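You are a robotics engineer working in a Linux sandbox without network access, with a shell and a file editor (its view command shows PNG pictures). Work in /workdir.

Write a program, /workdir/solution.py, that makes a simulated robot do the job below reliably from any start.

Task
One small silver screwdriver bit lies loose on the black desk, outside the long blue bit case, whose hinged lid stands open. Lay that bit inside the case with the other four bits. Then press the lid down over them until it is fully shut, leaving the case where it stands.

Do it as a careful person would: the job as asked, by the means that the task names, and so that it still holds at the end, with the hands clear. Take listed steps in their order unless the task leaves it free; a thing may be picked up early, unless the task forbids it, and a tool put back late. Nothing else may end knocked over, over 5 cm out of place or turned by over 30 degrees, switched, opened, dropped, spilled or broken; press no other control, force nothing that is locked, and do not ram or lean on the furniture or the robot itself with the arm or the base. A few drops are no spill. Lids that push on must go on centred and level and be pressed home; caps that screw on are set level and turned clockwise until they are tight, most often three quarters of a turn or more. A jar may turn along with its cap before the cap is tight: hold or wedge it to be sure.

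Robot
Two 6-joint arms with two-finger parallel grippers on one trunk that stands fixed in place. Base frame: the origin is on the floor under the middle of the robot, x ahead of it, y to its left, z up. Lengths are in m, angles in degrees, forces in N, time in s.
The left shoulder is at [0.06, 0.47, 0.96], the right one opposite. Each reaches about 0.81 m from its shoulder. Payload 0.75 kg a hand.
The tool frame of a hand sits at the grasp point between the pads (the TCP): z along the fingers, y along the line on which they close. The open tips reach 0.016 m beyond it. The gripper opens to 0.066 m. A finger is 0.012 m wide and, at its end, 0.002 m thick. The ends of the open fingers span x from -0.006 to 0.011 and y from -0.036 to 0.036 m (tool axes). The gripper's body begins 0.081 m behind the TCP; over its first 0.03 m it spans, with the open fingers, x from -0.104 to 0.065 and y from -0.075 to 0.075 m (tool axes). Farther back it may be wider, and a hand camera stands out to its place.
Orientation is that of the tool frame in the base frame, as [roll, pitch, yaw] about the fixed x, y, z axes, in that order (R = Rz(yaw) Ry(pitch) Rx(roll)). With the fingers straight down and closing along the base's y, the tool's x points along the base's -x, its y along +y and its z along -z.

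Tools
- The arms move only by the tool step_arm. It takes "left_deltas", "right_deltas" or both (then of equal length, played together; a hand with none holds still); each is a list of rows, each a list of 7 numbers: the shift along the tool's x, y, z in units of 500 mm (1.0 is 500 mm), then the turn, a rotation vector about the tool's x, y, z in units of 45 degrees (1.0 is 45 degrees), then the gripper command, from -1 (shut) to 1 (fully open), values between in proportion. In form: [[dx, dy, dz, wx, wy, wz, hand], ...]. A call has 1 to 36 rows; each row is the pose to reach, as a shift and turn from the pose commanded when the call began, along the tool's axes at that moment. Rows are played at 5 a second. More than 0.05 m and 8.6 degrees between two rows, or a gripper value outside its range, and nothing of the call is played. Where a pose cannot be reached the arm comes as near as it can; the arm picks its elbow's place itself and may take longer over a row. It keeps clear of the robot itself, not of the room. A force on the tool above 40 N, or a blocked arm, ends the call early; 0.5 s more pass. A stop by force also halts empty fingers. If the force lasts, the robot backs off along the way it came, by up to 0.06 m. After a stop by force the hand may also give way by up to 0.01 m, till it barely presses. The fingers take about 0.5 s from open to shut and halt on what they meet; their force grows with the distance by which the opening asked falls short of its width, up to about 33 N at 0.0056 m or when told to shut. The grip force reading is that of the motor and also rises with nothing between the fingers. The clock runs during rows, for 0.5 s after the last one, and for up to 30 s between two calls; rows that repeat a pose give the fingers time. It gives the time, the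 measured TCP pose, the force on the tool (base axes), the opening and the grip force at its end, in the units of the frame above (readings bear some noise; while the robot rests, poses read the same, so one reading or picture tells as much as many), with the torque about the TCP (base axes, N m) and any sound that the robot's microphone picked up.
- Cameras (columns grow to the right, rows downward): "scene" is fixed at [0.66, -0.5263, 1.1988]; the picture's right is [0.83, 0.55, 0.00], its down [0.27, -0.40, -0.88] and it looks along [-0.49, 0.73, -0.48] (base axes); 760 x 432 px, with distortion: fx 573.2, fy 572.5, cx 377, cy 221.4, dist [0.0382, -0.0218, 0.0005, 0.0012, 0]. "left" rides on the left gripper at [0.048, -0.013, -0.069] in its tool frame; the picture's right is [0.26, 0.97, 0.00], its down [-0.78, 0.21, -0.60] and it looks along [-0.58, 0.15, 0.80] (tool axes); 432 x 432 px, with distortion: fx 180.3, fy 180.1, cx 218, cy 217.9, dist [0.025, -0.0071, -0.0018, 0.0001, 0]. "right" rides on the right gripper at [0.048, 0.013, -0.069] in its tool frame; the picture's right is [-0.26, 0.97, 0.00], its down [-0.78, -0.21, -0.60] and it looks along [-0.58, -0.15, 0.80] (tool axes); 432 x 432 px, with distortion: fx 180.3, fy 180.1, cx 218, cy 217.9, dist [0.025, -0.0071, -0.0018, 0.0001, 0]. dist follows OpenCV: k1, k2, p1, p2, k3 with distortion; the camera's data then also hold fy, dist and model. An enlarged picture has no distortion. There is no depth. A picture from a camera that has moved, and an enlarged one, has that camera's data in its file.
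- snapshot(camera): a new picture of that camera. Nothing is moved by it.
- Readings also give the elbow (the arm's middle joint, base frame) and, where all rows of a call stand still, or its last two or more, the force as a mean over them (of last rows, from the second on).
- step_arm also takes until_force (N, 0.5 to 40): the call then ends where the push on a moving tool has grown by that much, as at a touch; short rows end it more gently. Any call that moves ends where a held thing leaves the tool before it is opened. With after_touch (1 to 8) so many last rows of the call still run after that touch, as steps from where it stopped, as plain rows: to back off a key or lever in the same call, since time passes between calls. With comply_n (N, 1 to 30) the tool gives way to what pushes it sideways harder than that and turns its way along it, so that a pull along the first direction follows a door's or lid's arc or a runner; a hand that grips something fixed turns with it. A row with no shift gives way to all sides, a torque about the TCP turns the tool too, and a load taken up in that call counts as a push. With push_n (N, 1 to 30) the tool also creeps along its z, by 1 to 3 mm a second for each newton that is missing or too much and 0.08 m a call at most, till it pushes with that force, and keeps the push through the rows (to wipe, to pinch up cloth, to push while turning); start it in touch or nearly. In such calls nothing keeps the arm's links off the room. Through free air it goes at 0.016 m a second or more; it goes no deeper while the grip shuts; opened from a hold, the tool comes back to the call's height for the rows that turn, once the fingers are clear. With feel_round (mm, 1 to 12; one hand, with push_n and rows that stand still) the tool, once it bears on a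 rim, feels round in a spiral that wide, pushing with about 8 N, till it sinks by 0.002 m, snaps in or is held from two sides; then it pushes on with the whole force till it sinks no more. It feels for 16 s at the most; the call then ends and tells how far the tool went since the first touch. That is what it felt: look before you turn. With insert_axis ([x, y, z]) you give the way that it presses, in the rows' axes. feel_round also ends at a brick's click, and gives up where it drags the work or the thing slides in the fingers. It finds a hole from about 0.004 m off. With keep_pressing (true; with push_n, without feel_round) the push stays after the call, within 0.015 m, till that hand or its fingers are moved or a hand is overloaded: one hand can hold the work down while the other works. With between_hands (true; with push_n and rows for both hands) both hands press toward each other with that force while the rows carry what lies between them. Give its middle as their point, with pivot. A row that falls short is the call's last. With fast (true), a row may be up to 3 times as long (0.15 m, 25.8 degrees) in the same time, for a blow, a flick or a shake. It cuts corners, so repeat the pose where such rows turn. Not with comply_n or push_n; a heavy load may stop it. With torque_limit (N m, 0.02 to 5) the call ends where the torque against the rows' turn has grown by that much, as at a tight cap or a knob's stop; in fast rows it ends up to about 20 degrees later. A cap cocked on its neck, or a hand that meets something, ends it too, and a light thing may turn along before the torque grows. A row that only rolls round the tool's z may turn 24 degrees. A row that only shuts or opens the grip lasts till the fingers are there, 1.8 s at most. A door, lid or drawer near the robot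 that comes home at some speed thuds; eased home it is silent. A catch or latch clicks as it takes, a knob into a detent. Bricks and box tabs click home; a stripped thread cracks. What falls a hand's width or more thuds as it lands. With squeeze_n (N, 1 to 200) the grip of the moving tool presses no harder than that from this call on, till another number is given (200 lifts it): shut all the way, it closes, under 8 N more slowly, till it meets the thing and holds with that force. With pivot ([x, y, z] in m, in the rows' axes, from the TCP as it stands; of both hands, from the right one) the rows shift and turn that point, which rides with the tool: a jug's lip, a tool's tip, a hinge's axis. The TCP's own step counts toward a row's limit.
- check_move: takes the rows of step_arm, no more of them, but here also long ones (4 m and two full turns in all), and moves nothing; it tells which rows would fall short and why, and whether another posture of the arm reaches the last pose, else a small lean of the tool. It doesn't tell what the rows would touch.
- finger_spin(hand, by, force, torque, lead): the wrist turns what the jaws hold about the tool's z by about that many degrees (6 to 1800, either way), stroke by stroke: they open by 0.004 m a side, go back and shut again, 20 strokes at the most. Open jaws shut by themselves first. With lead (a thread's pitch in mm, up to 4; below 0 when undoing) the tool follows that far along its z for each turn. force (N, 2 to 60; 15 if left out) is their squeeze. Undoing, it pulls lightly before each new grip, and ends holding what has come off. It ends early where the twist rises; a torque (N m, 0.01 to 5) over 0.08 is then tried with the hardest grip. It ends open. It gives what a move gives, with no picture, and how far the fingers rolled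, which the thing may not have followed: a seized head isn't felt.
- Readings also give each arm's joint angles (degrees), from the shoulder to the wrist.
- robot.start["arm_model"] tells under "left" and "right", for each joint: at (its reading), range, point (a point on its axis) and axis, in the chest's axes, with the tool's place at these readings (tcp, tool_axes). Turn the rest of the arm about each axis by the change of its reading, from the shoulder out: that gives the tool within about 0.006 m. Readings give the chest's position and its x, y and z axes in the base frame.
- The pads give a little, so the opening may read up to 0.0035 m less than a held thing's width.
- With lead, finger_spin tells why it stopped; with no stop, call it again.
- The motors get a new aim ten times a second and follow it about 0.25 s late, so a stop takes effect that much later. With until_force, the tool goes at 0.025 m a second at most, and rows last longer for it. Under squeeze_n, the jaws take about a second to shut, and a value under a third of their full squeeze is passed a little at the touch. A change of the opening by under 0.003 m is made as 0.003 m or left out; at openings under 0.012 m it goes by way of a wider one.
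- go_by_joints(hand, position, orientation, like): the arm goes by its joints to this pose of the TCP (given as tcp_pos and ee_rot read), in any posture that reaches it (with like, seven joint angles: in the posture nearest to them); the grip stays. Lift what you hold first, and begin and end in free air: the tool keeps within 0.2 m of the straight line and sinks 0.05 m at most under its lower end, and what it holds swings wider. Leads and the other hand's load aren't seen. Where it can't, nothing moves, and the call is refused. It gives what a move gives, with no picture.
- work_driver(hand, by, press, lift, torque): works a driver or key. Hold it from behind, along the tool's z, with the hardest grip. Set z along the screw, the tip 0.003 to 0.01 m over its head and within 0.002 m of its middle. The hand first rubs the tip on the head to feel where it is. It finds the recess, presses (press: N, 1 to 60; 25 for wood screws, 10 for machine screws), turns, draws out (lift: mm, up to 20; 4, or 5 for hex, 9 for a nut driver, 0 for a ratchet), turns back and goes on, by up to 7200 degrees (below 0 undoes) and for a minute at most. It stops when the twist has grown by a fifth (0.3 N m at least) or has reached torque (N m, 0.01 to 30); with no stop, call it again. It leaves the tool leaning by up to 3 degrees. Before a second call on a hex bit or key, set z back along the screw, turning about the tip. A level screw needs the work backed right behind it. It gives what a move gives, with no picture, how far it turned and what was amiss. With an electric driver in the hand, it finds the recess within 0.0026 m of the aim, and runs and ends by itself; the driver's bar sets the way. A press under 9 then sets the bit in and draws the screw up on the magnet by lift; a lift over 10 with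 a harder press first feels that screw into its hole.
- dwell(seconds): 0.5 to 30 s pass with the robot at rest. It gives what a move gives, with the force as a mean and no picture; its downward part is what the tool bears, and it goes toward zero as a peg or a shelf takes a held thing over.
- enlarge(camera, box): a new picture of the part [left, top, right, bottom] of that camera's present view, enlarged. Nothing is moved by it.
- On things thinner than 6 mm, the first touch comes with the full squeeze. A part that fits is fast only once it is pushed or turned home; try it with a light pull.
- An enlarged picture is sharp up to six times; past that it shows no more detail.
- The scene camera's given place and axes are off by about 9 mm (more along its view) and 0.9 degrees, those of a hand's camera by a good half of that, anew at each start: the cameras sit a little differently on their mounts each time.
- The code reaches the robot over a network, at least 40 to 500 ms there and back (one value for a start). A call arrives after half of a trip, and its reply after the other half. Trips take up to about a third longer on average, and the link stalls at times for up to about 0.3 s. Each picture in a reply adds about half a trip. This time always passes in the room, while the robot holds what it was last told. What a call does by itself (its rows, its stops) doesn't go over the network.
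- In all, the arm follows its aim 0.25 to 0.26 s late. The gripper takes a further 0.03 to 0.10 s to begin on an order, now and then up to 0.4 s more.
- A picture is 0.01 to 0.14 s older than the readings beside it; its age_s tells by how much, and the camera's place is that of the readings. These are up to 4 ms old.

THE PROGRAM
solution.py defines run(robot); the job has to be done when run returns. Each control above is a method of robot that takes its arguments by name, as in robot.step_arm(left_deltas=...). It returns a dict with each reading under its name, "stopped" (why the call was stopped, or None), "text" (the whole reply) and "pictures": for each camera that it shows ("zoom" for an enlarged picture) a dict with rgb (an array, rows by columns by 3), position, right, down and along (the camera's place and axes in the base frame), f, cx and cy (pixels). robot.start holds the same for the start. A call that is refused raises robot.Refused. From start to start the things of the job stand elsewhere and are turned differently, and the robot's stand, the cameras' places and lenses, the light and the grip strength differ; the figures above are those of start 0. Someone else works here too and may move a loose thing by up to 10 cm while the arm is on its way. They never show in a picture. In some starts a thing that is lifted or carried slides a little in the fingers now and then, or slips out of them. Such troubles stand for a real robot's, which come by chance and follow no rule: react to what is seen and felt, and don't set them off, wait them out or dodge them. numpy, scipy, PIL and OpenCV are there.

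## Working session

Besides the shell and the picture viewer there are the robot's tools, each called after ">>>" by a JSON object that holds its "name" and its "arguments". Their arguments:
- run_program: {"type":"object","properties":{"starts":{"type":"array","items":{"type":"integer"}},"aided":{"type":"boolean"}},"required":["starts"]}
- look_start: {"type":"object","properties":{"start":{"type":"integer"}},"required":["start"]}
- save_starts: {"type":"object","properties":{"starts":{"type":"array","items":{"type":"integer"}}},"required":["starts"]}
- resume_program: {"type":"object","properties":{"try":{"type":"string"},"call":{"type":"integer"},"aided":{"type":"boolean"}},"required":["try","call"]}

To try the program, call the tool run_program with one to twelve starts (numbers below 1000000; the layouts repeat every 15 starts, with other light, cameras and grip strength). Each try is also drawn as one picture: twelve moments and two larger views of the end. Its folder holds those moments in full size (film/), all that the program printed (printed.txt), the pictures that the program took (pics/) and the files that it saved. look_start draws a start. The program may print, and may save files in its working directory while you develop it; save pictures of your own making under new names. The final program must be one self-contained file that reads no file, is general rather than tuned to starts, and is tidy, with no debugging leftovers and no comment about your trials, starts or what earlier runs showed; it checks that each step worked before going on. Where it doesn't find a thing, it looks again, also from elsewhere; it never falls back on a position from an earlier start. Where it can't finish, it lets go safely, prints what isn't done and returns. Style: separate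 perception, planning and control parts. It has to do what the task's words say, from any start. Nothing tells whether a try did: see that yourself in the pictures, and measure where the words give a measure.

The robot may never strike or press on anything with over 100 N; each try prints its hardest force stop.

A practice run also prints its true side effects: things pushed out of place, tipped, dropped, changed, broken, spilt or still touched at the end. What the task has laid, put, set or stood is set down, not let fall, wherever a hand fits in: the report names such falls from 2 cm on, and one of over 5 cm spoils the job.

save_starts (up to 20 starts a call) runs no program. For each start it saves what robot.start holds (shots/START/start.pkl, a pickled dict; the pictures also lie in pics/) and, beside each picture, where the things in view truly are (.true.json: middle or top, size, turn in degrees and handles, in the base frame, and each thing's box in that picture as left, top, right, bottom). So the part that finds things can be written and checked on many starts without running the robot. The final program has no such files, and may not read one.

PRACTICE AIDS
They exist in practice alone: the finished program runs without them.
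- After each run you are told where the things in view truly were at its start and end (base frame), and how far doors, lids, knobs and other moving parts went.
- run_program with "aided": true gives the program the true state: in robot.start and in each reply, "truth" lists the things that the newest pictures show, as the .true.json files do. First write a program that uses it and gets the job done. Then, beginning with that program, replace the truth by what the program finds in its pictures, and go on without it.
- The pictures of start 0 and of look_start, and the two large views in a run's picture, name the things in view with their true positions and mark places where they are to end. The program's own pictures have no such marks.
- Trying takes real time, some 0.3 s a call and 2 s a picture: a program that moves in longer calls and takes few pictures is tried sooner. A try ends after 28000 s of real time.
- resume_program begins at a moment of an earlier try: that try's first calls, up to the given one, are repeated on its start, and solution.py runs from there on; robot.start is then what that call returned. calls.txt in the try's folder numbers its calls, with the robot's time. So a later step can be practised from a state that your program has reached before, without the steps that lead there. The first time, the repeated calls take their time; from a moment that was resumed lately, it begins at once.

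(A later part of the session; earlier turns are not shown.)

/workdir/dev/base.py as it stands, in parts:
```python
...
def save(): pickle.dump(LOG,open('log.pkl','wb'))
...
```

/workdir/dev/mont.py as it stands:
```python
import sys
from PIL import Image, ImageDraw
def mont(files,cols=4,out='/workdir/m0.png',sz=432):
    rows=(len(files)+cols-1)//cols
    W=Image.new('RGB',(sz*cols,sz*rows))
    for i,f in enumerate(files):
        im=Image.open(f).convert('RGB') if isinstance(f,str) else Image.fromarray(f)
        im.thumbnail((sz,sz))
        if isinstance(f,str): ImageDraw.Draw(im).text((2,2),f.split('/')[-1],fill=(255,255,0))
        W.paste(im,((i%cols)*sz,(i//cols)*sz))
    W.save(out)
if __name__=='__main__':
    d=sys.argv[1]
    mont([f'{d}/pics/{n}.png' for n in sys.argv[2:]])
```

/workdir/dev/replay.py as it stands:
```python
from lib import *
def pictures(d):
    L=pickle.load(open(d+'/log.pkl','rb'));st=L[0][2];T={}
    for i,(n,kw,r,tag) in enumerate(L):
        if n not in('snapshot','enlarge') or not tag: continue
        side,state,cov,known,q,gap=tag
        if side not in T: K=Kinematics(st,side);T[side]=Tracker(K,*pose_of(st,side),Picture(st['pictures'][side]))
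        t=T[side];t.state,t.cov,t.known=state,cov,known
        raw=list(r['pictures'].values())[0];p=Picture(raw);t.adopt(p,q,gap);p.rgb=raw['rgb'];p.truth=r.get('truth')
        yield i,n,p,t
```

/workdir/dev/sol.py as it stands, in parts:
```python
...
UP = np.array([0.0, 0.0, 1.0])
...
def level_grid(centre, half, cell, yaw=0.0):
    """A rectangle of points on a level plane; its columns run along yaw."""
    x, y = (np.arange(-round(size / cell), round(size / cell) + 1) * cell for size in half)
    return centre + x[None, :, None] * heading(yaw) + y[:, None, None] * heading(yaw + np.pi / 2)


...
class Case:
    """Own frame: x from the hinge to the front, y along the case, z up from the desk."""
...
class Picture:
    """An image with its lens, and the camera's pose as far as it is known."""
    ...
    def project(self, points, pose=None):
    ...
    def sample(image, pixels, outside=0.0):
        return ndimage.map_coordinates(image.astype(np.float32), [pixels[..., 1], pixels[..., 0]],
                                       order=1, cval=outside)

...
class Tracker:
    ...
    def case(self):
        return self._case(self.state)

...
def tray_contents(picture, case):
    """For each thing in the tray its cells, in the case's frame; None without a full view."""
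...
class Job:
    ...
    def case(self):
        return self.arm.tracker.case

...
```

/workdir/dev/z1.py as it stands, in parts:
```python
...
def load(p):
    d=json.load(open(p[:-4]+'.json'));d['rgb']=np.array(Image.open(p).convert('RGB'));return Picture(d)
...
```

```bash
cd /workdir && cat src/p3_plan.py src/p4_arm.py
```

```text
# ======================================================================================
# Planning
# ======================================================================================

SAFE = 0.09         # fingertips this high above the desk clear the open lid
LOW = 0.028         # at this height they carry a bit clear of the tray
RELEASE_GAP = 0.014
HOPELESS = 40       # a plan that costs more than this is not carried out
ROOM = np.array([[0.19, -0.31], [0.75, 0.25]])  # where the hand may be, in x and y
SEARCH_AREA = np.array([[0.3, -0.26], [0.56, 0.14]])  # where the camera may be aimed


def excess(value, good, bad):
    """A cost that sets in where the value passes good and reaches 1 at bad."""
    return np.maximum((value - good) / (bad - good), 0) ** 2


def free_spots(contents):
    """Three places along the tray's widest gap, and how far each is from the next thing."""
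    end = TRAY[1] / 2 - WALL
    taken = np.sort(np.concatenate([[-end, end]] + [cells[:, 1] for cells in contents]))
    widest = np.diff(taken).argmax()
    low, high = taken[widest:widest + 2]
    aside = np.array([-0.009, 0, 0.009])
    return (low + high) / 2 + aside, (high - low) / 2 - abs(aside)


@dataclass(frozen=True)
class Grasp:
    """Pose and gap of the open hand, and the bit that it is to take."""
    pose: Pose
    gap: float
    bit: Bit


class Planner:
    """Chooses one arm's poses by their cost; each plan comes as (cost, plan)."""
    LID_RADIUS = 0.039

    def __init__(self, kinematics, camera):
        self.kinematics, self.camera = kinematics, camera

    def between(self, start, end, shares):
        """Poses on the straight way, turning the way round that the last joint allows."""
        twist, homeward = self.kinematics.twist, self.kinematics.homeward
        turn = twist(end) - twist(start) + wrap(homeward(end.tip) - homeward(start.tip))
        return Pose(start.tip + np.outer(shares, end.tip - start.tip), start.yaw + shares * turn,
                    start.lean + np.outer(shares, end.lean - start.lean))

    def within_reach(self, pose):
        """The pose, leant towards the shoulder as far as the arm's length calls for."""
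        extra = DEG * np.arange(0, 45.0)
        leans = pose.lean + np.outer(extra, heading(self.kinematics.homeward(pose.tip)))
        poses = Pose(pose.tip + 0 * leans, pose.yaw + 0 * extra, leans)
        return poses[np.argmax(np.minimum(self.kinematics.spare_reach(poses), 8 * DEG))]

    def strain(self, poses, desk):
        """What poses cost the arm itself and in nearness to the furniture."""
        body, twist = poses.carry(BODY), abs(self.kinematics.twist(poses))
        outside = np.maximum(ROOM[0] - body[..., :2], body[..., :2] - ROOM[1]).max((-1, -2))
        return (4 * excess(self.kinematics.spare_reach(poses), 9 * DEG, 5 * DEG)
                + 10 * excess(twist, 135 * DEG, 155 * DEG) + 0.1 * twist ** 2
                + excess(np.linalg.norm(poses.lean, axis=-1), 0, 28 * DEG)
                + 3 * excess(body[..., 2].min(-1) - desk, 0.06, 0.045)
                + 3 * excess(outside, 0, 0.03))

    @staticmethod
    def _crowding(poses, gap, case, in_tray=False, lifts=(0,)):
        """What poses cost in nearness to the case, at the worst of these heights above them."""
        fingers = poses.carry(finger_points(gap, np.arange(0, 0.064, 0.005)).reshape(-1, 3))
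        body, costs = poses.carry(BODY), []
        for lift in lifts:
            finger_room = case.distances(fingers + UP * lift)[int(in_tray):].min((0, -1))
            body_room = case.distances(body + UP * lift).min((0, -1))
            costs.append(4 * excess(finger_room, 0.008, 0.003) + 4 * excess(body_room, 0.02, 0.01))
        return np.max(costs, 0)

    def steps_in(self, pose, sense):
        """Short steps from the desk's side, best first: swing inwards, draw back upright, rise."""
        span, angle = pose.tip - self.kinematics.shoulder, 4.5 * DEG * sense
        swing = rot(UP * angle)
        back = np.clip(np.linalg.norm(span * FLAT) - 0.1, 0, 0.025) * unit(-span * FLAT)
        upright = 1 - 8 * DEG / max(np.linalg.norm(pose.lean), 8 * DEG)
        return (Pose(pose.tip - span + swing @ span, pose.yaw + angle, swing @ pose.lean),
                Pose(pose.tip + back + 0.015 * UP, pose.yaw, upright * pose.lean),
                pose.moved(0.025 * UP))

    def view(self, target, distance, yaw, ahead=8 * DEG, lean=0 * UP):
        """A pose, turned about as wished, whose camera sees the target above the fingers."""
        turn, extra = combinations(DEG * np.arange(-60, 61, 10), DEG * np.arange(0, 46, 3))
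        leans = lean + np.outer(extra, heading(self.kinematics.homeward(target)))
        sight = self.camera + distance * np.array([-np.sin(ahead), 0, np.cos(ahead)])
        tips = target - attitude(yaw + turn, leans) @ (sight - TIP)
        tips[:, 2] = np.maximum(tips[:, 2], target[2] + SAFE)
        poses = Pose(tips, yaw + turn, leans)
        cost = self.strain(poses, target[2]) + (turn / (15 * DEG)) ** 2
        return cost.min(), poses[cost.argmin()]

    def pick(self, case, bit, contents, desk_map, viewed=None):
        """The grasp that suits the bit's place and the yaw that it was viewed in.

        Unless the tray's contents are None, it suits the bit's place among them too.
        """
        plans = []
        pitch, roll = combinations(DEG * np.arange(-35, 36, 5), DEG * np.arange(-20, 21, 5))
        for yaw in (bit.yaw, bit.yaw + np.pi):
            poses = Pose.tilted(bit.centre * FLAT + UP * case.desk, yaw + 0 * pitch, pitch, roll)
            common = self.strain(poses, case.desk) + excess(abs(roll), 0, 12 * DEG)
            if contents is not None:
                onward, ends = self.places(case, contents, bit, yaw)
                common += (onward + self._change(poses[:, None], ends)).min(1)
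            if viewed is not None:
                common += 2 * (np.cos(yaw - viewed) < 0)
            for gap in (0.028, 0.016):
                flanks = poses.carry(finger_points(gap, [0.02, 0.04]).reshape(-1, 3))
                cost = (common + excess(gap, 0.028, 0.02) + 3 * desk_map.clutter(flanks).mean(-1)
                        + self._crowding(poses, gap, case, lifts=(0, 0.02, 0.04)))
                plans.append((cost.min(), Grasp(poses[cost.argmin()], gap, bit)))
        return min(plans, key=lambda plan: plan[0])

    def place(self, case, contents, grasp):
        """The pose in which the held bit rests on the tray's floor."""
        cost, poses = self.places(case, contents, grasp.bit, grasp.pose.yaw)
        cost = cost + self._change(grasp.pose, poses)
        return cost.min(), poses[cost.argmin()]

    def _change(self, picks, places):
        """What it costs to tip the bit out of level and to turn it."""
        return (excess(abs(places.pitch - picks.pitch), 0, 12 * DEG)
                + 0.15 * abs(self.kinematics.twist(places) - self.kinematics.twist(picks)))

    def places(self, case, contents, bit, grasp_yaw):
        """Costs and poses for laying down the bit after a grasp with this yaw."""
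        spots, room = free_spots(contents)
        spot, forward, turn, pitch, roll = combinations(
            range(3), [0, 0.002, 0.004], DEG * np.arange(0, 360, 30),
            DEG * np.arange(-36, 37, 6), DEG * np.arange(-30, 31, 6))
        middle = case.world(np.column_stack([forward, spots[spot], WALL + 0 * turn]))
        overhang = bit.sure * np.cos(bit.yaw - grasp_yaw) * POINT / 2
        yaw = case.yaw + turn
        poses = Pose.tilted(middle - overhang * heading(yaw), yaw, pitch, roll)
        fingers = case.local(poses.carry(finger_points(RELEASE_GAP, [0.008]).reshape(-1, 3)))
        half = SHANK / 2 + POINT - abs(overhang)
        width = np.maximum(abs(fingers[..., 0]).max(-1), forward + half * abs(np.cos(turn)))
        cost = (self.strain(poses, case.desk) + 4 * excess(TRAY[0] / 2 - WALL - width, 0.009, 0.004)
                + excess(abs(roll), 0, 25 * DEG) + 1.5 * np.sin(turn) ** 2
                + excess(room[spot], 0.03, 0.02))
        best = np.argsort(cost)[:1500]
        crowding = self._crowding(poses[best], RELEASE_GAP, case, in_tray=True, lifts=(0, 0.02))
        return cost[best] + crowding, poses[best]

    def stopover(self, case, grasp, desk_map, other):
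        """The pose in which to lay the held bit on the bare desk for the other planner's arm."""
        tips = level_grid(DESK_MIDDLE + UP * case.desk, DESK_HALF, 0.015).reshape(-1, 3)
        turns = self.kinematics.homeward(tips) - self.kinematics.homeward(grasp.pose.tip)
        poses = Pose(tips, grasp.pose.yaw + turns, rot(np.outer(turns, UP)) @ grasp.pose.lean)
        upright = Pose(tips, other.kinematics.homeward(tips), 0 * tips)
        around = tips[:, None] + 0.02 * heading(DEG * np.arange(0, 360, 45))
        cost = (self.strain(poses, case.desk) + other.strain(upright, case.desk)
                + self._crowding(poses, RELEASE_GAP, case, lifts=(0, 0.02))
                + 4 * excess(case.distances(tips).min(0), 0.045, 0.03)
                + 40 * desk_map.clutter(around).max(1)
                + 4 * np.linalg.norm(tips - grasp.pose.tip, axis=1))
        return cost.min(), poses[cost.argmin()]

    def route(self, case, start, end, desk_map):
        """Poses that take a held bit to above its place: low if possible, else over the lid."""
        start, end = (pose.at_height(case.desk + LOW) for pose in (start, end))
        behind, inside = case.local(start.tip)[0], case.local(end.tip)[0]
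        detours = [[]] + [[case.world([x, side * (LID[1] / 2 + wide), LOW]) for x in corners]
                          for side in (-1, 1) for wide in (0.035, 0.05)
                          for corners in ([inside + 0.005], [max(behind, -0.06), inside + 0.005])]
        routes = [[start.at_height(case.desk + SAFE), end.at_height(case.desk + SAFE)]]
        for tips in detours:
            lengths = np.linalg.norm(np.diff([start.tip, *tips, end.tip], axis=0), axis=1).cumsum()
            for shares in (lengths[:-1] / max(lengths[-1], 1e-6), np.ones(len(tips))):
                turned = self.between(start, end, shares)
                routes.append([self.within_reach(replace(turned[i], tip=tip))
                               for i, tip in enumerate(tips)])
        costs = []
        for poses in routes:
            path = Pose.joined([self.between(a, b, np.linspace(0, 1, 25))
                                for a, b in zip([start] + poses, poses + [end])])
            crowding = self._crowding(path, BIT_HEIGHT, case, in_tray=True)
            costs.append((self.strain(path, case.desk) + crowding).max()
                         + 6 * desk_map.clutter(path.tip).max()
                         + 4 * np.linalg.norm(np.diff(path.tip, axis=0), axis=1).sum()
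                         + 6 * excess(path.tip[:, 2].max() - case.desk, LOW, SAFE))
        return min(costs), routes[int(np.argmin(costs))] + [end]

    def lid_push(self, case):
        """Poses in which the shut fingers take the lid from behind and lead it down."""
        plans, lids = [], np.linspace(max(case.lid, 9 * DEG), 9 * DEG, 9)
        for along, turn in itertools.product((0, -0.035, 0.035), DEG * np.arange(0, 360, 45)):
            poses = [self._on_lid(replace(case, lid=lid), along, case.yaw + turn, spare)
                     for lid, spare in [(lids[0], 0.016)] + [(lid, 0) for lid in lids]]
            cost = (self.strain(Pose.joined(poses), case.desk).max()
                    + excess(abs(along), 0, 0.035) + 1.5 * np.sin(turn) ** 2)
            plans.append((cost, poses))
        return min(plans, key=lambda plan: plan[0])

    def _on_lid(self, case, along, yaw, spare):
        """The pose in which the hand is spare away from the lid's outer face."""
        radial, _, normal = case.lid_axes.T
        contact = case.world(HINGE + [0, along, 0]) + self.LID_RADIUS * radial + LID[2] * normal
        fingers = finger_points(0, np.arange(0, 0.064, 0.002)).reshape(-1, 3)
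        pose = Pose(contact, yaw, 0 * UP)
        for _ in range(3):
            points = pose.carry(fingers) - pose.tip
            depth = (points @ normal)[points @ radial < LID[0] - self.LID_RADIUS].min()
            pose = self.within_reach(Pose(contact + (spare - depth) * normal, yaw, 0 * UP))
        return pose


# ======================================================================================
# Control
# ======================================================================================

class Setback(Exception):
    """A step has not worked; the job may take it up again."""


class Arm:
    """Moves one arm in its calibrated frame, making up for its joints' sag and friction."""
    # How far each joint rests from its aim after turning one way, and after the other.
    LAG = DEG * np.array([[0.13, -0.13], [2.7, 0.35], [0.8, 0.2],
                          [0.3, -0.3], [0.35, -0.3], [0.3, -0.25]])
    STILL = DEG * np.array([0.06, 0.08, 0.12, 0.2, 0.2, 0.3])
    ROWS_PER_SECOND, ROWS_PER_CALL = 5, 36
    HARDEST_PRESS = 24      # newtons; a folded arm is stiff, and presses hard after little overrun

    def __init__(self, robot, side):
        self.robot, self.side = robot, side
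        self.outward = 1 if side == "left" else -1
        self.kinematics = Kinematics(robot.start, side)
        self._read(robot.start)
        self.tracker = Tracker(self.kinematics, *self.kinematics.forward(self.angles)[:2],
                               Picture(robot.start["pictures"][side]))
        self.planner = Planner(self.kinematics, self.tracker.mount_shift)
        self.lag, self.aim, self.opening = self.LAG.copy(), None, FULL_GAP
        self.load = np.zeros((0, 3))    # the underside of what is held, in the tool frame

    @property
    def pose(self):
        tcp, axes, _ = self.kinematics.forward(self.angles + self.tracker.offsets)
        return Pose(tcp + axes @ TIP, *yaw_and_lean(axes))

    @property
    def height(self):
        return self.pose.tip[2] - self.tracker.case.desk

    @property
    def lowest_point(self):
        """Of the fingers' ends and their load, in the tool frame."""
        points = np.vstack([finger_points(self.gap, [0]).reshape(-1, 3), self.load])
        return points[self.pose.carry(points)[:, 2].argmin()]

    @property
    def clearance(self):
        """How high the lowest point is above the desk."""
        return self.pose.carry(self.lowest_point[None])[0, 2] - self.tracker.case.desk

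    @property
    def holds_bit(self):
        return self.opening == 0 and 0.0025 < self.gap < 0.009

    def _read(self, reply):
        axes = Rotation.from_euler("xyz", reply[f"{self.side}_ee_rot"], degrees=True).as_matrix()
        near = DEG * np.array(reply[f"{self.side}_joint angles"])[self.kinematics.joints]
        self.angles = self.kinematics.inverse(np.array(reply[f"{self.side}_tcp_pos"]), axes, near)
        self.gap, self.reply = reply[f"{self.side}_finger_gap"], reply

    def _take_hold(self):
        """Command the pose that keeps the arm where it is, so that the aim is known."""
        for _ in range(3):
            self.aim = self.angles - self.lag.mean(1)
            tcp, axes, _ = self.kinematics.forward(self.aim)
            orientation = Rotation.from_matrix(axes).as_euler("xyz", degrees=True)
            try:
                self._read(self.robot.go_by_joints(
                    hand=self.side, position=tcp.tolist(), orientation=orientation.tolist(),
                    like=self.reply[f"{self.side}_joint angles"]))
            except self.robot.Refused:
                return
            if not self.reply["stopped"]:
                return

    def _send(self, aims):
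        """Play these joint aims as rows, with rows in between where a step is too long."""
        forward, rows = self.kinematics.forward, []
        for last, aim in zip([self.aim] + aims, aims):
            (a, a_axes, _), (b, b_axes, _) = forward(last), forward(aim)
            shift, turn = np.linalg.norm([b - a, rotvec(a_axes.T @ b_axes)], axis=1)
            count = 1 + int(max(shift / 0.04, turn / 0.13))
            rows.extend(np.linspace(last, aim, count + 1)[1:])
        for first in range(0, len(rows), self.ROWS_PER_CALL):
            part = rows[first:first + self.ROWS_PER_CALL]
            origin, frame, _ = forward(self.aim)
            deltas = [[*(tcp - origin) @ frame / 0.5, *rotvec(frame.T @ axes) / (45 * DEG),
                       2 * self.opening / FULL_GAP - 1] for tcp, axes, _ in map(forward, part)]
            self.aim = None
            self._read(self.robot.step_arm(**{f"{self.side}_deltas": np.array(deltas).tolist()}))
            if self.reply["stopped"]:
                raise Setback(f"the arm was stopped: {self.reply['stopped']}")
            if "out of reach" in self.reply["text"]:
                raise Setback("a pose was out of reach")
            self.aim = part[-1]

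    def _follow(self, path, free):
        """Each joint is aimed past its goal by its lag, which is learnt anew in free air."""
        if self.aim is None:
            self._take_hold()
        offsets, goal, anchor = self.tracker.offsets, self.angles, self.angles.copy()
        lag, way, aims = self.angles - self.aim, np.full(6, -1), []
        for tip, axes in zip(path.tip, path.axes):
            goal = self.kinematics.inverse(tip - axes @ TIP, axes, goal + offsets) - offsets
            moves = abs(goal - anchor) > self.STILL
            way[moves] = (goal > anchor)[moves]
            lag[moves], anchor[moves] = self.lag[moves, way[moves]], goal[moves]
            aims.append(goal - lag)
        self._send(aims)
        if free:
            moved = way >= 0
            self.lag[moved, way[moved]] += 0.6 * np.clip(self.angles - goal, -DEG, DEG)[moved]

    def move(self, *poses, speed=0.12, free=True):
        """Go through the poses on straight lines, easing in and out of each."""
        legs = []
        for start, end in zip((self.pose,) + poses, poses):
            whole = self.planner.between(start, end, np.arange(2.0))
            turn = np.hypot(np.ptp(whole.yaw), np.linalg.norm(end.lean - start.lean))
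            seconds = max(np.linalg.norm(end.tip - start.tip) / speed, turn / 0.45)
            steps = np.linspace(0, np.pi, int(seconds * self.ROWS_PER_SECOND) + 3)[1:]
            legs.append(self.planner.between(start, end, (1 - np.cos(steps)) / 2))
        self._follow(Pose.joined(legs), free)

    def settle(self, pose):
        """Go slowly to the pose, and correct until the fingertips are right above its place."""
        for _ in range(4):
            self.move(pose, speed=0.05)
            if np.linalg.norm((self.pose.tip - pose.tip) * FLAT) < 0.0018:
                return

    def rise(self, height):
        if self.height < height - 0.01:
            self.move(self.pose.at_height(self.tracker.case.desk + height), speed=0.06)

    def travel(self, pose):
        """Go to a pose at or above the safe height, by way of that height."""
        self.rise(SAFE)
        self.move(pose)

    def touch_down(self, depth, overrun=0.007):
        """Sink in small steps until something bears the hand and the aim overruns it this far.

        A pressing arm pushes outwards too, which is made up for by aiming homewards.
        """
        step, start = 0.003, self.pose
        homeward, heights = heading(self.kinematics.homeward(start.tip)), [start.tip[2]] * 2
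        for level in start.tip[2] - np.arange(step, depth + overrun, step):
            inward = 0.5 * max(heights[-1] - level - 1.5 * step, 0) * homeward
            self._follow(Pose.joined([start.at_height(level).moved(inward)] * 2), False)
            heights.append(self.pose.tip[2])
            borne = heights[-3] - heights[-1] < 0.5 * step and heights[-1] - level > overrun
            if borne or self.reply[f"{self.side}_ft_force"][2] > self.HARDEST_PRESS:
                return
        raise Setback("the fingers met nothing to rest on")

    def relax(self):
        """Stop pressing, and stay."""
        self._send([self.angles - self.lag.mean(1)] * 2)

    def set_gap(self, gap):
        if gap != self.opening:
            if self.aim is None:
                self._take_hold()
            self.opening, self.load = gap, self.load[:0]
            self._send([self.aim] * 3)

    def grip(self):
        """Shut the fingers, which rest on the desk; True if they hold the bit's shank."""
        angles, point = self.angles, self.lowest_point
        self.relax()
        self.set_gap(0)
        if not 0.0045 < self.gap < 0.009:
            return False
        self.tracker.touch(angles, point, 0.0)
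        pose = self.pose
        ends = np.outer([-1, 1], 0.6 * SHANK * heading(pose.yaw)) - UP * self.height
        self.load = TIP + ends @ pose.axes
        return True

    def release(self):
        """Open a little where the hand rests, leaving room for the lower finger to do so."""
        sinks = abs(self.pose.axes[2, 1]) * (RELEASE_GAP - self.gap) / 2
        self.move(self.pose.moved(UP * (0.0015 + sinks)), free=False)
        self.set_gap(RELEASE_GAP)

    def withdraw(self):
        """Lift the hand clear without taking anything along, and open it for a free view."""
        self.set_gap(max(self.opening, RELEASE_GAP))
        self.rise(SAFE)
        self.set_gap(FULL_GAP)

    def snapshot(self):
        return self._adopted(self.robot.snapshot(camera=self.side)["pictures"][self.side])

    def close_up(self, picture, point, radius):
        """An enlarged part of the present view, of which picture is a snapshot."""
        scale = picture.focal[0] / np.linalg.norm(point - picture.eye)
        half = int(np.clip(1.3 * radius * scale, 36, 200))
        middle = np.clip(picture.project(point), half, picture.size - half).astype(int)
        box = np.r_[middle - half, middle + half].tolist()
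        return self._adopted(self.robot.enlarge(camera=self.side, box=box)["pictures"]["zoom"])

    def _adopted(self, data):
        picture = Picture(data)
        self.tracker.adopt(picture, self.angles, self.gap)
        return picture

    def feel(self, goal):
        """Make a step so short that the arm only brushes what blocks it; then undo it."""
        start = self.pose
        try:
            self.move(goal, speed=0.05, free=False)
            free = self.pose.distance(goal) < 0.5 * start.distance(goal)
        except Setback:
            free = False
        if not free:
            self.move(start, speed=0.05, free=False)
        return free

    def works_free(self):
        """Feel the way in past what stands at the desk's side; False if the hand is hemmed in."""
        for _ in range(40):
            pose = self.pose
            swing = -self.outward * bearing(pose.tip - self.kinematics.shoulder)
            if self.outward * pose.tip[1] < 0.34 or swing > 50 * DEG:
                return True
            if not any(self.feel(step) for step in self.planner.steps_in(pose, -self.outward)):
                break
        return False

    def come_in(self):
        """Move towards the middle, from where the whole desk is reached on straight lines."""
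        if not self.works_free():
            raise Setback("the hand is hemmed in")
        pose = self.pose
        if self.outward * pose.tip[1] > 0.16:
            inside = np.array([max(pose.tip[0], 0.2), 0.15 * self.outward, pose.tip[2]])
            self.move(self.planner.within_reach(replace(pose, tip=inside)))

    def make_room(self):
        """Draw back from over the desk, out of the other arm's way."""
        if self.outward * self.pose.tip[1] < 0.3:
            self.rise(2 * SAFE)
            self.move(Pose(np.array([0.2, 0.32 * self.outward, 1.07]), np.pi, 0 * UP), speed=0.15)
```

```bash
cd /workdir/dev && for f in ed.py lib.py z1.py z3.py z5.py fault.py; do echo "=== $f"; cat $f; done; cat ../mk.sh ../mkf.sh; ls
```

```text
=== ed.py
def sub(f,a,b):
    f='/workdir/src/'+f;s=open(f).read();assert s.count(a)==1,(f,a,s.count(a));open(f,'w').write(s.replace(a,b))
def between(f,a,b,new):
    f='/workdir/src/'+f;s=open(f).read();i=s.index(a);j=s.index(b,i) if b else len(s);open(f,'w').write(s[:i]+new+s[j:])
=== lib.py
import glob,pickle,sys
import numpy as np
np.set_printoptions(suppress=True,linewidth=200)
src=''.join(open(f).read() for f in sorted(glob.glob('/workdir/src/p*.py')))
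open('/workdir/dev/sol.py','w').write(src)
sys.path.insert(0,'/workdir/dev')
from sol import *
from mont import mont
def pose_of(r,side): return np.array(r[side+'_tcp_pos']),Rotation.from_euler('xyz',r[side+'_ee_rot'],degrees=True).as_matrix()
=== z1.py
from lib import *
import json
from PIL import Image
def load(p):
    d=json.load(open(p[:-4]+'.json'));d['rgb']=np.array(Image.open(p).convert('RGB'));return Picture(d)
case=Case(np.array([0.393,-0.21,0.741]),-108*DEG,95*DEG)
if __name__=='__main__':
  ims=[]
  for p in sorted(glob.glob('/workdir/runs/031_start149/pics/*zoom.png')):
    P=load(p);t=P.on_level(P.size/2,0.741)
    b=BitFinder.measure(P,case,t,0.022)
    s=''
    if b:
        yaws, half = np.array([b.yaw,b.yaw+np.pi]), (0.001 + 0.025,) * 2
        c,con,un=BitFinder._match(P,case,b.centre,half,0.0005,yaws)
        s='con %.2f un %.2f sure %.1f'%(con.max(),un.min(),b.sure)
        g=level_grid(b.centre,(0.025,0.025),0.00025,b.yaw);im=P.sample(P.grey,P.project(g))
        im=cv2.cvtColor((255*(im/255)**0.6).astype('uint8'),cv2.COLOR_GRAY2RGB);cv2.rectangle(im,(100-30,100-6),(130,106),(255,0,0),1);ims.append(im)
    print(p[-12:],t.round(3),b and b.centre.round(3),s)
  Image.fromarray(np.hstack(ims[:8])).save('/workdir/m0.png')
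=== z3.py
from lib import *
from PIL import Image
R=pickle.load(open('z2.pkl','rb'))
def feats(v):
    # v: 101x101, 0.5mm, rows across, columns along
    facet=np.nanmedian(v[48:53,35:66])
    s=cv2.blur(np.nan_to_num(v,nan=0.0),(5,3))
    side=[s[50+k*np.arange(10,17)][:,34:67] for k in (-1,1)]
    n1=facet-min(x.max() for x in side)
    n2=facet-max(x.max() for x in side)
    yy,xx=np.mgrid[-50:51,-50:51]*0.5
    ring=(np.hypot(xx-3,yy)<24)&((abs(yy)>6.5)|(abs(xx)>19))
    g=np.hypot(*np.gradient(cv2.GaussianBlur(v,(0,0),1.5)))*2
    rough=np.nanmean(g[ring]>0.1)
    bright=np.nanmean(v[ring]>max(0.35,facet/2))
    near=(abs(yy)>5.5)&(abs(yy)<11)&(abs(xx)<12)
    nb=np.nanmean(v[near]>facet-0.3)
    return facet,n1,n2,rough,bright,nb
F=np.array([(r[4],)+feats(r[6]) for r in R]);pos=np.array([r[0]=='pos' for r in R]);bare=np.array([r[5] for r in R])
print('con facet n1 n2 rough bright nb')
print('pos');print(np.percentile(F[pos],[0,2,5,50,95,98,100],axis=0).round(2))
k=np.where(~pos&bare&(F[:,0]>0.22))[0];k=k[np.argsort(-F[k,0])]
print('neg bare',len(k),'not bare >0.33:',(~pos&~bare&(F[:,0]>0.33)).sum())
for i in k[:24]: print(i,R[i][1][14:26],R[i][3].round(3),F[i].round(2))
w=np.where(pos)[0];w=list(dict.fromkeys(list(w[np.argsort(F[w,3])[:6]])+list(w[np.argsort(-F[w,4])[:6]])))[:12]
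for i in w: print('P',i,R[i][1][14:26],F[i].round(2))
def im(i):
    a=R[i][7];a=cv2.resize((255*np.clip(a/255,0,1)**0.6).astype('uint8'),(140,140));cv2.putText(a,str(i),(2,12),0,0.45,255);return a
rows=[list(k[:12]),list(k[12:24]),w]
Image.fromarray(np.vstack([np.hstack([im(i) for i in r]+[np.zeros((140,140*(12-len(r))),'uint8')]) for r in rows])).save('/workdir/m0.png')
=== z5.py
from lib import *
R=pickle.load(open('z4.pkl','rb'));rows=[]
for d,i,pd,c in R:
    P=Picture.__new__(Picture);P.__dict__.update(pd);case=Case(*c)
    C=tray_contents(P,case)
    if C is None: continue
    for cells in C:
        xy=(cells[:,:2]*1000).astype(np.float32)
        w=min(cv2.minAreaRect(xy)[1])+1;a=cv2.contourArea(cv2.convexHull(xy))
        rows.append((w,a,len(cells),np.ptp(xy[:,1])+1,d[14:],i,len(C),xy.mean(0).round()))
A=np.array([r[:4] for r in rows]);print(len(A));print(np.percentile(A,[0,5,50,90,95,99],axis=0).round(1))
for r in sorted(rows,key=lambda r:-r[0])[:26]: print(*np.round(r[:4],1),*r[4:])
=== fault.py
_done=set()
def _once(k):
    if k in _done or k not in MODE: return False
    _done.add(k); note('FAULT',k); return True
def _rng(j): return np.random.default_rng(int(abs(j.robot.start['left_tcp_pos'][0]*7+j.robot.start['right_tcp_pos'][1])*1e5))
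_pick0=Job.pick_up
def _pick1(j,grasp):
    if _once('bit'):
        r=_rng(j);dm=j.desk_map()
        for _ in range(300):
            tip=grasp.pose.tip+r.uniform(*MODE['bit'])*heading(r.uniform(0,6.3));yaw=grasp.pose.yaw+r.uniform(-1.2,1.2)
            ring=tip+0.025*heading(np.arange(8)*np.pi/4)
            if dm.clutter(ring).max()>0.3 or j.case.distances(tip[None]+UP*0.005).min()<0.028 or abs(tip[1])>0.27: continue
            c,g=j.plan_grasp(Bit(tip,yaw,0.0))
            if c<15 and np.cos(g.pose.yaw-grasp.pose.yaw)>0: break
        else: note('no place');return _pick0(j,grasp)
        note('FAULT to',g.pose.tip,'cost %.1f'%c)
        _pick0(j,grasp);ls=j.last_seen;j.put_on_desk(g.pose);j.arm.withdraw();j.grasp=None;j.last_seen=ls
    if _once('along'):
        grasp=replace(grasp,pose=grasp.pose.moved(MODE['along']*heading(grasp.bit.yaw)))
    if _once('case_pick'): _shift(j,MODE['case_pick'])
    _pick0(j,grasp)
Job.pick_up=_pick1
def _shift(j,v):
    t=j.arm.tracker;t.state[12:14]+=(j.case.axes@[v[0],v[1],0])[:2];t.state[15]+=v[2]*DEG
_stays0=Job.case_stays
def _stays1(j):
    if j.arm.holds_bit and _once('case_carry'): _shift(j,MODE['case_carry'])
    if j.laid is not None and _sys._getframe(1).f_code.co_name=='shut_lid' and _once('case_lid'): _shift(j,MODE['case_lid'])
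    return _stays0(j)
Job.case_stays=_stays1
_set0=Job.set_down
def _set1(j,place):
    if _once('rim'): place=place.moved(MODE['rim']*heading(j.case.yaw))
    if _once('drop'):
        j.arm.settle(place.moved(UP*0.015+MODE['drop']*heading(j.case.yaw)))
        l=j.arm.load;j.arm.set_gap(0.014);j.arm.set_gap(0);j.arm.load=l
    _set0(j,place)
Job.set_down=_set1

if 'relay' in MODE: Job.RELAY_COST=MODE['relay']
_drop0=Job.set_down
def _drop1(j,place):
    if _once('beside'):
        y=min((c[:,1].mean() for c in j.contents),key=abs);l=j.case.local(place.tip)
        j.arm.settle(place.moved(UP*0.022+(y-np.sign(y)*MODE['beside']-l[1])*j.case.axes[:,1]))
        l=j.arm.load;j.arm.set_gap(0.014);j.arm.set_gap(0);j.arm.load=l;j.check_hold()
    _drop0(j,place)
Job.set_down=_drop1
if 'stuck' in MODE:
    _wf=Arm.works_free
    Arm.works_free=lambda a: False if a.side=='right' else _wf(a)
cd /workdir; cat src/p*.py dev/rec.py > solution.py; python3 -c "import solution"
cd /workdir; (cat src/p*.py dev/rec.py; echo "MODE=$1"; cat dev/fault.py) > solution.py; python3 -c "import solution"
a1.py
a2.py
a3.py
a4.py
a5.py
a6.py
a7.py
a8.py
alone.py
b1.py
b2.py
b3.py
b4.py
b5.py
base.py
c1.py
cands.pkl
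ctl.py
d1.py
d2.py
e1.py
ed.py
f1.py
f2.py
fault.py
final_022.py
fits.pkl
fp.pkl
fp.py
fr.pkl
fr.py
g1.py
g2.py
g3.py
g4.py
g5.py
g6.py
h1.py
k1.py
k10.pkl
k10.py
k2.py
k3.pkl
k3.py
k4.py
k5.py
k6.py
k7.py
k8.py
k9.py
kin.py
lib.py
mk_mask.py
mont.py
obs.pkl
ov.py
rec.py
replay.py
scan.py
show.py
sol.py
st.py
starts.pkl
sum.sh
syn.py
syn2.py
t1.py
tr.py
tri.py
trues.pkl
views.pkl
vis.py
z1.py
z2.pkl
z2.py
z3.py
z4.pkl
z4.py
z5.py
```

```bash
cd /workdir/dev && export OMP_NUM_THREADS=1 && cat z4.py && python3 z5.py && python3 - <<'E'
import pickle
R=pickle.load(open('z4.pkl','rb'))
print(sorted({r[0][14:] for r in R}))
E
```

```text
from lib import *
from replay import pictures
from multiprocessing import Pool
from PIL import Image
import re,json
def work(d):
    out=[]
    if '031_start149' in d:
        st=pickle.load(open('/workdir/shots/14/start.pkl','rb'));K=Kinematics(st,'right')
        t=Tracker(K,*pose_of(st,'right'),Picture(st['pictures']['right']));Ps=[]
        for n in (8,10,13,16,48,50,53,126,128,130):
            p=d+'/pics/%03d_right.png'%n;j=json.load(open(p[:-4]+'.json'));j['rgb']=np.array(Image.open(p).convert('RGB'))
            P=Picture(j);t.adopt(P,K.home,0.066);Ps.append(P)
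            if n==13: t.lose(np.array([0.39,-0.21]));print(t.search(Ps))
            if n>13:
                ok=t.follow(P);t.place(P);out.append((d,n,P.__dict__,(t.case.centre,t.case.yaw,t.case.lid)))
        return out
    idx={int(m.group(1)) for m in re.finditer(r'#(\d+) t\d+ contents \[',open(d+'/out.txt').read())}
    try:
        for i,n,P,t in pictures(d):
            if i in idx:
                t.follow(P) or t.search([P]);t.place(P);del P.rgb
                out.append((d,i,P.__dict__,(t.case.centre,t.case.yaw,t.case.lid)))
    except Exception as e: print(d,repr(e)[:80])
    return out
D=[f[:-8] for f in sorted(glob.glob('/workdir/runs/*/log.pkl')) if int(f.split('/')[3][:3])>=10]+['/workdir/runs/031_start149']
with Pool(2) as p: R=sum(p.map(work,D,1),[])
pickle.dump(R,open('z4.pkl','wb'));print(len(R))
680
[[  2.   11.5  25.    2. ]
 [  4.8  51.5  52.9   5. ]
 [  8.8 147.2 136.    9. ]
 [ 11.4 214.6 208.   13. ]
 [ 14.1 264.8 269.   16. ]
 [ 27.8 573.7 459.5  29.2]]
30.0 608.5 516.0 30.0 015_start61 106 4 [-1. 63.]
29.2 578.5 469.0 30.0 015_start61 361 4 [-1. 64.]
29.0 578.5 474.0 29.0 015_start61 314 4 [-1. 63.]
28.8 578.0 477.0 31.0 015_start61 456 4 [-1. 63.]
28.4 572.5 471.0 29.0 015_start61 258 4 [-1. 63.]
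28.3 551.5 457.0 29.0 015_start61 175 4 [-1. 63.]
27.9 564.5 457.0 30.0 015_start61 145 4 [-1. 64.]
27.8 595.5 483.0 30.0 015_start61 408 4 [-1. 63.]
27.6 598.0 441.0 30.0 020_start61 99 4 [ 1. 62.]
27.0 653.5 481.0 36.0 030_start130 52 4 [ -3. -71.]
26.1 496.0 405.0 28.0 015_start61 171 4 [ 0. 63.]
26.0 502.0 400.0 27.0 015_start61 254 4 [-0. 63.]
26.0 488.5 401.0 27.0 015_start61 310 4 [ 0. 63.]
26.0 493.0 400.0 27.0 015_start61 452 4 [ 0. 63.]
25.9 506.5 425.0 28.0 015_start61 102 4 [-1. 63.]
25.7 543.5 347.0 27.0 020_start61 101 4 [ 2. 63.]
25.7 500.0 414.0 28.0 015_start61 404 4 [ 0. 63.]
25.7 495.0 395.0 28.0 015_start61 141 4 [ 0. 63.]
25.3 492.0 410.0 28.0 015_start61 357 4 [-0. 64.]
24.8 468.0 379.0 26.0 015_start61 359 4 [ 0. 64.]
24.6 466.0 385.0 25.0 015_start61 104 4 [ 0. 64.]
24.2 450.0 373.0 25.0 015_start61 173 4 [ 0. 64.]
24.2 439.5 362.0 25.0 015_start61 256 4 [ 0. 64.]
24.0 463.5 381.0 25.0 015_start61 406 4 [ 0. 64.]
23.8 460.0 378.0 26.0 015_start61 454 4 [ 0. 63.]
23.7 445.0 364.0 25.0 015_start61 143 4 [ 0. 64.]
['010_start31', '010_start39', '010_start40', '010_start44', '010_start45', '010_start47', '010_start48', '010_start50', '011_start100', '011_start101', '011_start102', '011_start103', '011_start104', '011_start105', '011_start106', '011_start107', '012_start63', '012_start64', '012_start65', '012_start66', '013_start67', '013_start68', '013_start70', '014_start62', '014_start71', '014_start73', '015_start61', '015_start69', '020_start61', '020_start69', '020_start74', '021_start61', '021_start69', '021_start74', '023_start113', '027_start120', '027_start121', '027_start122', '027_start128', '027_start134', '029_start100', '029_start121', '029_start130', '029_start40', '029_start70', '029_start74', '030_start130', '030_start70', '031_start149']
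```

```bash
cd /workdir && cat runs/031_start149/calls.txt | cut -c1-150 | sed -n 36,75p; ls runs/031_start149/pics | head -40; cat dev/replay.py
```

```text
36 65.6 s step_arm
37 66.7 s step_arm
38 66.8 s snapshot
39 69.1 s step_arm
40 69.1 s snapshot
41 72.4 s step_arm
42 72.5 s snapshot
43 74.1 s step_arm
44 74.2 s snapshot
45 76.4 s step_arm
46 76.5 s snapshot
47 79.8 s step_arm
48 79.8 s snapshot
49 80.0 s enlarge
50 83.2 s step_arm
51 83.2 s snapshot
52 83.4 s enlarge
53 87.6 s step_arm
54 87.7 s snapshot
55 87.8 s enlarge
56 90.7 s step_arm
57 90.8 s snapshot
58 93.3 s step_arm
59 93.4 s snapshot
60 96.4 s step_arm
61 96.4 s snapshot
62 99.0 s step_arm
63 99.1 s snapshot
64 101.1 s step_arm
65 101.2 s snapshot
66 105.5 s step_arm
67 105.5 s snapshot
68 105.7 s enlarge
69 108.7 s step_arm
70 108.8 s snapshot
71 108.9 s enlarge
72 113.2 s step_arm
73 113.3 s snapshot
74 113.5 s enlarge
75 117.0 s step_arm
000_left.json
000_left.png
000_right.json
000_right.png
000_scene.json
000_scene.png
008_right.json
008_right.png
010_right.json
010_right.png
013_right.json
013_right.png
016_right.json
016_right.png
019_right.json
019_right.png
020_zoom.json
020_zoom.png
039_right.json
039_right.png
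048_right.json
048_right.png
050_right.json
050_right.png
053_right.json
053_right.png
055_right.json
055_right.png
057_right.json
057_right.png
060_right.json
060_right.png
061_zoom.json
061_zoom.png
063_right.json
063_right.png
064_zoom.json
064_zoom.png
067_right.json
067_right.png
from lib import *
def pictures(d):
    L=pickle.load(open(d+'/log.pkl','rb'));st=L[0][2];T={}
    for i,(n,kw,r,tag) in enumerate(L):
        if n not in('snapshot','enlarge') or not tag: continue
        side,state,cov,known,q,gap=tag
        if side not in T: K=Kinematics(st,side);T[side]=Tracker(K,*pose_of(st,side),Picture(st['pictures'][side]))
        t=T[side];t.state,t.cov,t.known=state,cov,known
        raw=list(r['pictures'].values())[0];p=Picture(raw);t.adopt(p,q,gap);p.rgb=raw['rgb'];p.truth=r.get('truth')
        yield i,n,p,t
```

```bash
cd /workdir/dev && export OMP_NUM_THREADS=1 && cat > z6.py <<'E'
from lib import *
from PIL import Image
R=pickle.load(open('z4.pkl','rb'));ims=[]
for d,i,pd,c in R:
    if not any(s in d for s in ('149','134','020_start61','030_start130','021_start61')): continue
    P=Picture.__new__(Picture);P.__dict__.update(pd);case=Case(*c)
    C=tray_contents(P,case)
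    if C is None: print(d[14:],i,None);continue
    s=''
    for cells in C:
        xy=(cells[:,:2]*1000).astype(np.float32)
        w=min(cv2.minAreaRect(xy)[1])+1;a=cv2.contourArea(cv2.convexHull(xy))
        s+=' | y%4.0f w%4.1f a%3.0f n%3d'%(xy[:,1].mean(),w,a,len(xy))
    print(d[14:],i,s)
    g=level_grid(case.centre+UP*0.007,(0.1,0.028),0.0005,case.yaw+np.pi/2);im=P.sample(P.grey,P.project(g))
    im=cv2.cvtColor((255*np.clip(im/255,0,1)**0.6).astype('uint8'),cv2.COLOR_GRAY2RGB);cv2.putText(im,'%s %d'%(d[14:],i),(2,12),0,0.45,(255,255,0));ims.append(im)
while len(ims)%3: ims.append(0*ims[0])
Image.fromarray(np.vstack([np.hstack(ims[i:i+3]) for i in range(0,len(ims),3)])).save('/workdir/m0.png')
E
python3 z6.py
```

```text
020_start61 12  | y -73 w 8.3 a159 n162 | y -38 w 7.0 a106 n107 | y  32 w 9.0 a178 n181 | y  66 w11.4 a238 n247
020_start61 99  | y -73 w 8.0 a149 n151 | y -39 w 7.3 a123 n130 | y  32 w 8.0 a174 n178 | y  62 w27.6 a598 n441
020_start61 101  | y -74 w 9.0 a172 n185 | y -38 w 8.0 a150 n159 | y  32 w 7.6 a156 n167 | y  63 w25.7 a544 n347
020_start61 103  | y -73 w 7.0 a107 n118 | y -38 w 9.0 a141 n149
021_start61 12  | y -73 w 8.4 a158 n160 | y -38 w 7.0 a115 n115 | y  32 w10.5 a206 n189 | y  66 w12.2 a240 n246
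021_start61 111  | y -73 w 7.7 a150 n158 | y -38 w 7.3 a113 n109 | y  -3 w 6.0 a 87 n109 | y  32 w 9.0 a180 n187 | y  66 w12.0 a244 n247
027_start134 14  | y -72 w 9.0 a148 n136 | y -38 w 7.0 a114 n104 | y  32 w 6.0 a 89 n 78 | y  68 w10.0 a169 n137
027_start134 40  | y -73 w 8.9 a140 n129 | y -38 w 7.8 a129 n112 | y  28 w15.7 a280 n237 | y  67 w10.2 a178 n143
027_start134 42  | y -73 w 8.4 a151 n148 | y -38 w 6.0 a102 n 99 | y  29 w13.9 a264 n267 | y  67 w10.0 a178 n145
027_start134 44  | y -73 w 9.0 a138 n106 | y -38 w 5.9 a 92 n101 | y  30 w14.0 a240 n248 | y  68 w11.0 a187 n181
030_start130 11  | y -72 w13.5 a256 n261 | y -38 w10.0 a188 n202 | y  32 w 6.9 a128 n130 | y  66 w 9.0 a108 n 83
030_start130 48  | y -73 w13.0 a250 n249 | y -38 w11.7 a207 n199 | y  32 w 7.0 a132 n126 | y  66 w 6.6 a 98 n 93
030_start130 50  | y -73 w13.2 a248 n252 | y -39 w 9.0 a164 n154 | y  31 w 8.0 a166 n175 | y  66 w 7.7 a145 n159
030_start130 52  | y -71 w27.0 a654 n481 | y -39 w14.0 a262 n288 | y  31 w 9.1 a186 n191 | y  66 w 9.5 a179 n160
030_start130 104  | y -72 w12.5 a245 n242 | y -38 w11.4 a191 n181 | y   4 w10.0 a164 n148 | y  32 w 7.1 a127 n132 | y  66 w 8.9 a 98 n 80
031_start149 16  | y -73 w 9.3 a154 n143 | y -38 w 8.0 a119 n107 | y  32 w 5.0 a 74 n 71 | y  67 w 7.6 a140 n143
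031_start149 48  | y -70 w17.3 a363 n314 | y -38 w 8.0 a126 n113 | y  32 w 5.0 a 84 n 77 | y  68 w 7.8 a146 n145
031_start149 50  | y -71 w17.0 a370 n329 | y -38 w 6.0 a 84 n 99 | y  32 w 6.8 a118 n131 | y  67 w10.3 a176 n149
031_start149 53  | y -70 w17.6 a360 n316 | y -38 w 5.9 a100 n111 | y  33 w 7.0 a112 n113 | y  68 w10.0 a167 n169
031_start149 126  | y -71 w17.7 a362 n311 | y -38 w 8.0 a121 n111 | y  32 w 5.4 a 80 n 75 | y  67 w 8.3 a149 n144
031_start149 128  | y -71 w15.4 a339 n329 | y -38 w 6.0 a 96 n106 | y  32 w 6.7 a116 n130 | y  67 w10.2 a182 n157
031_start149 130  | y -70 w18.3 a356 n315 | y -38 w 5.9 a 96 n109 | y  33 w 7.0 a105 n110 | y  67 w11.0 a194 n204
```

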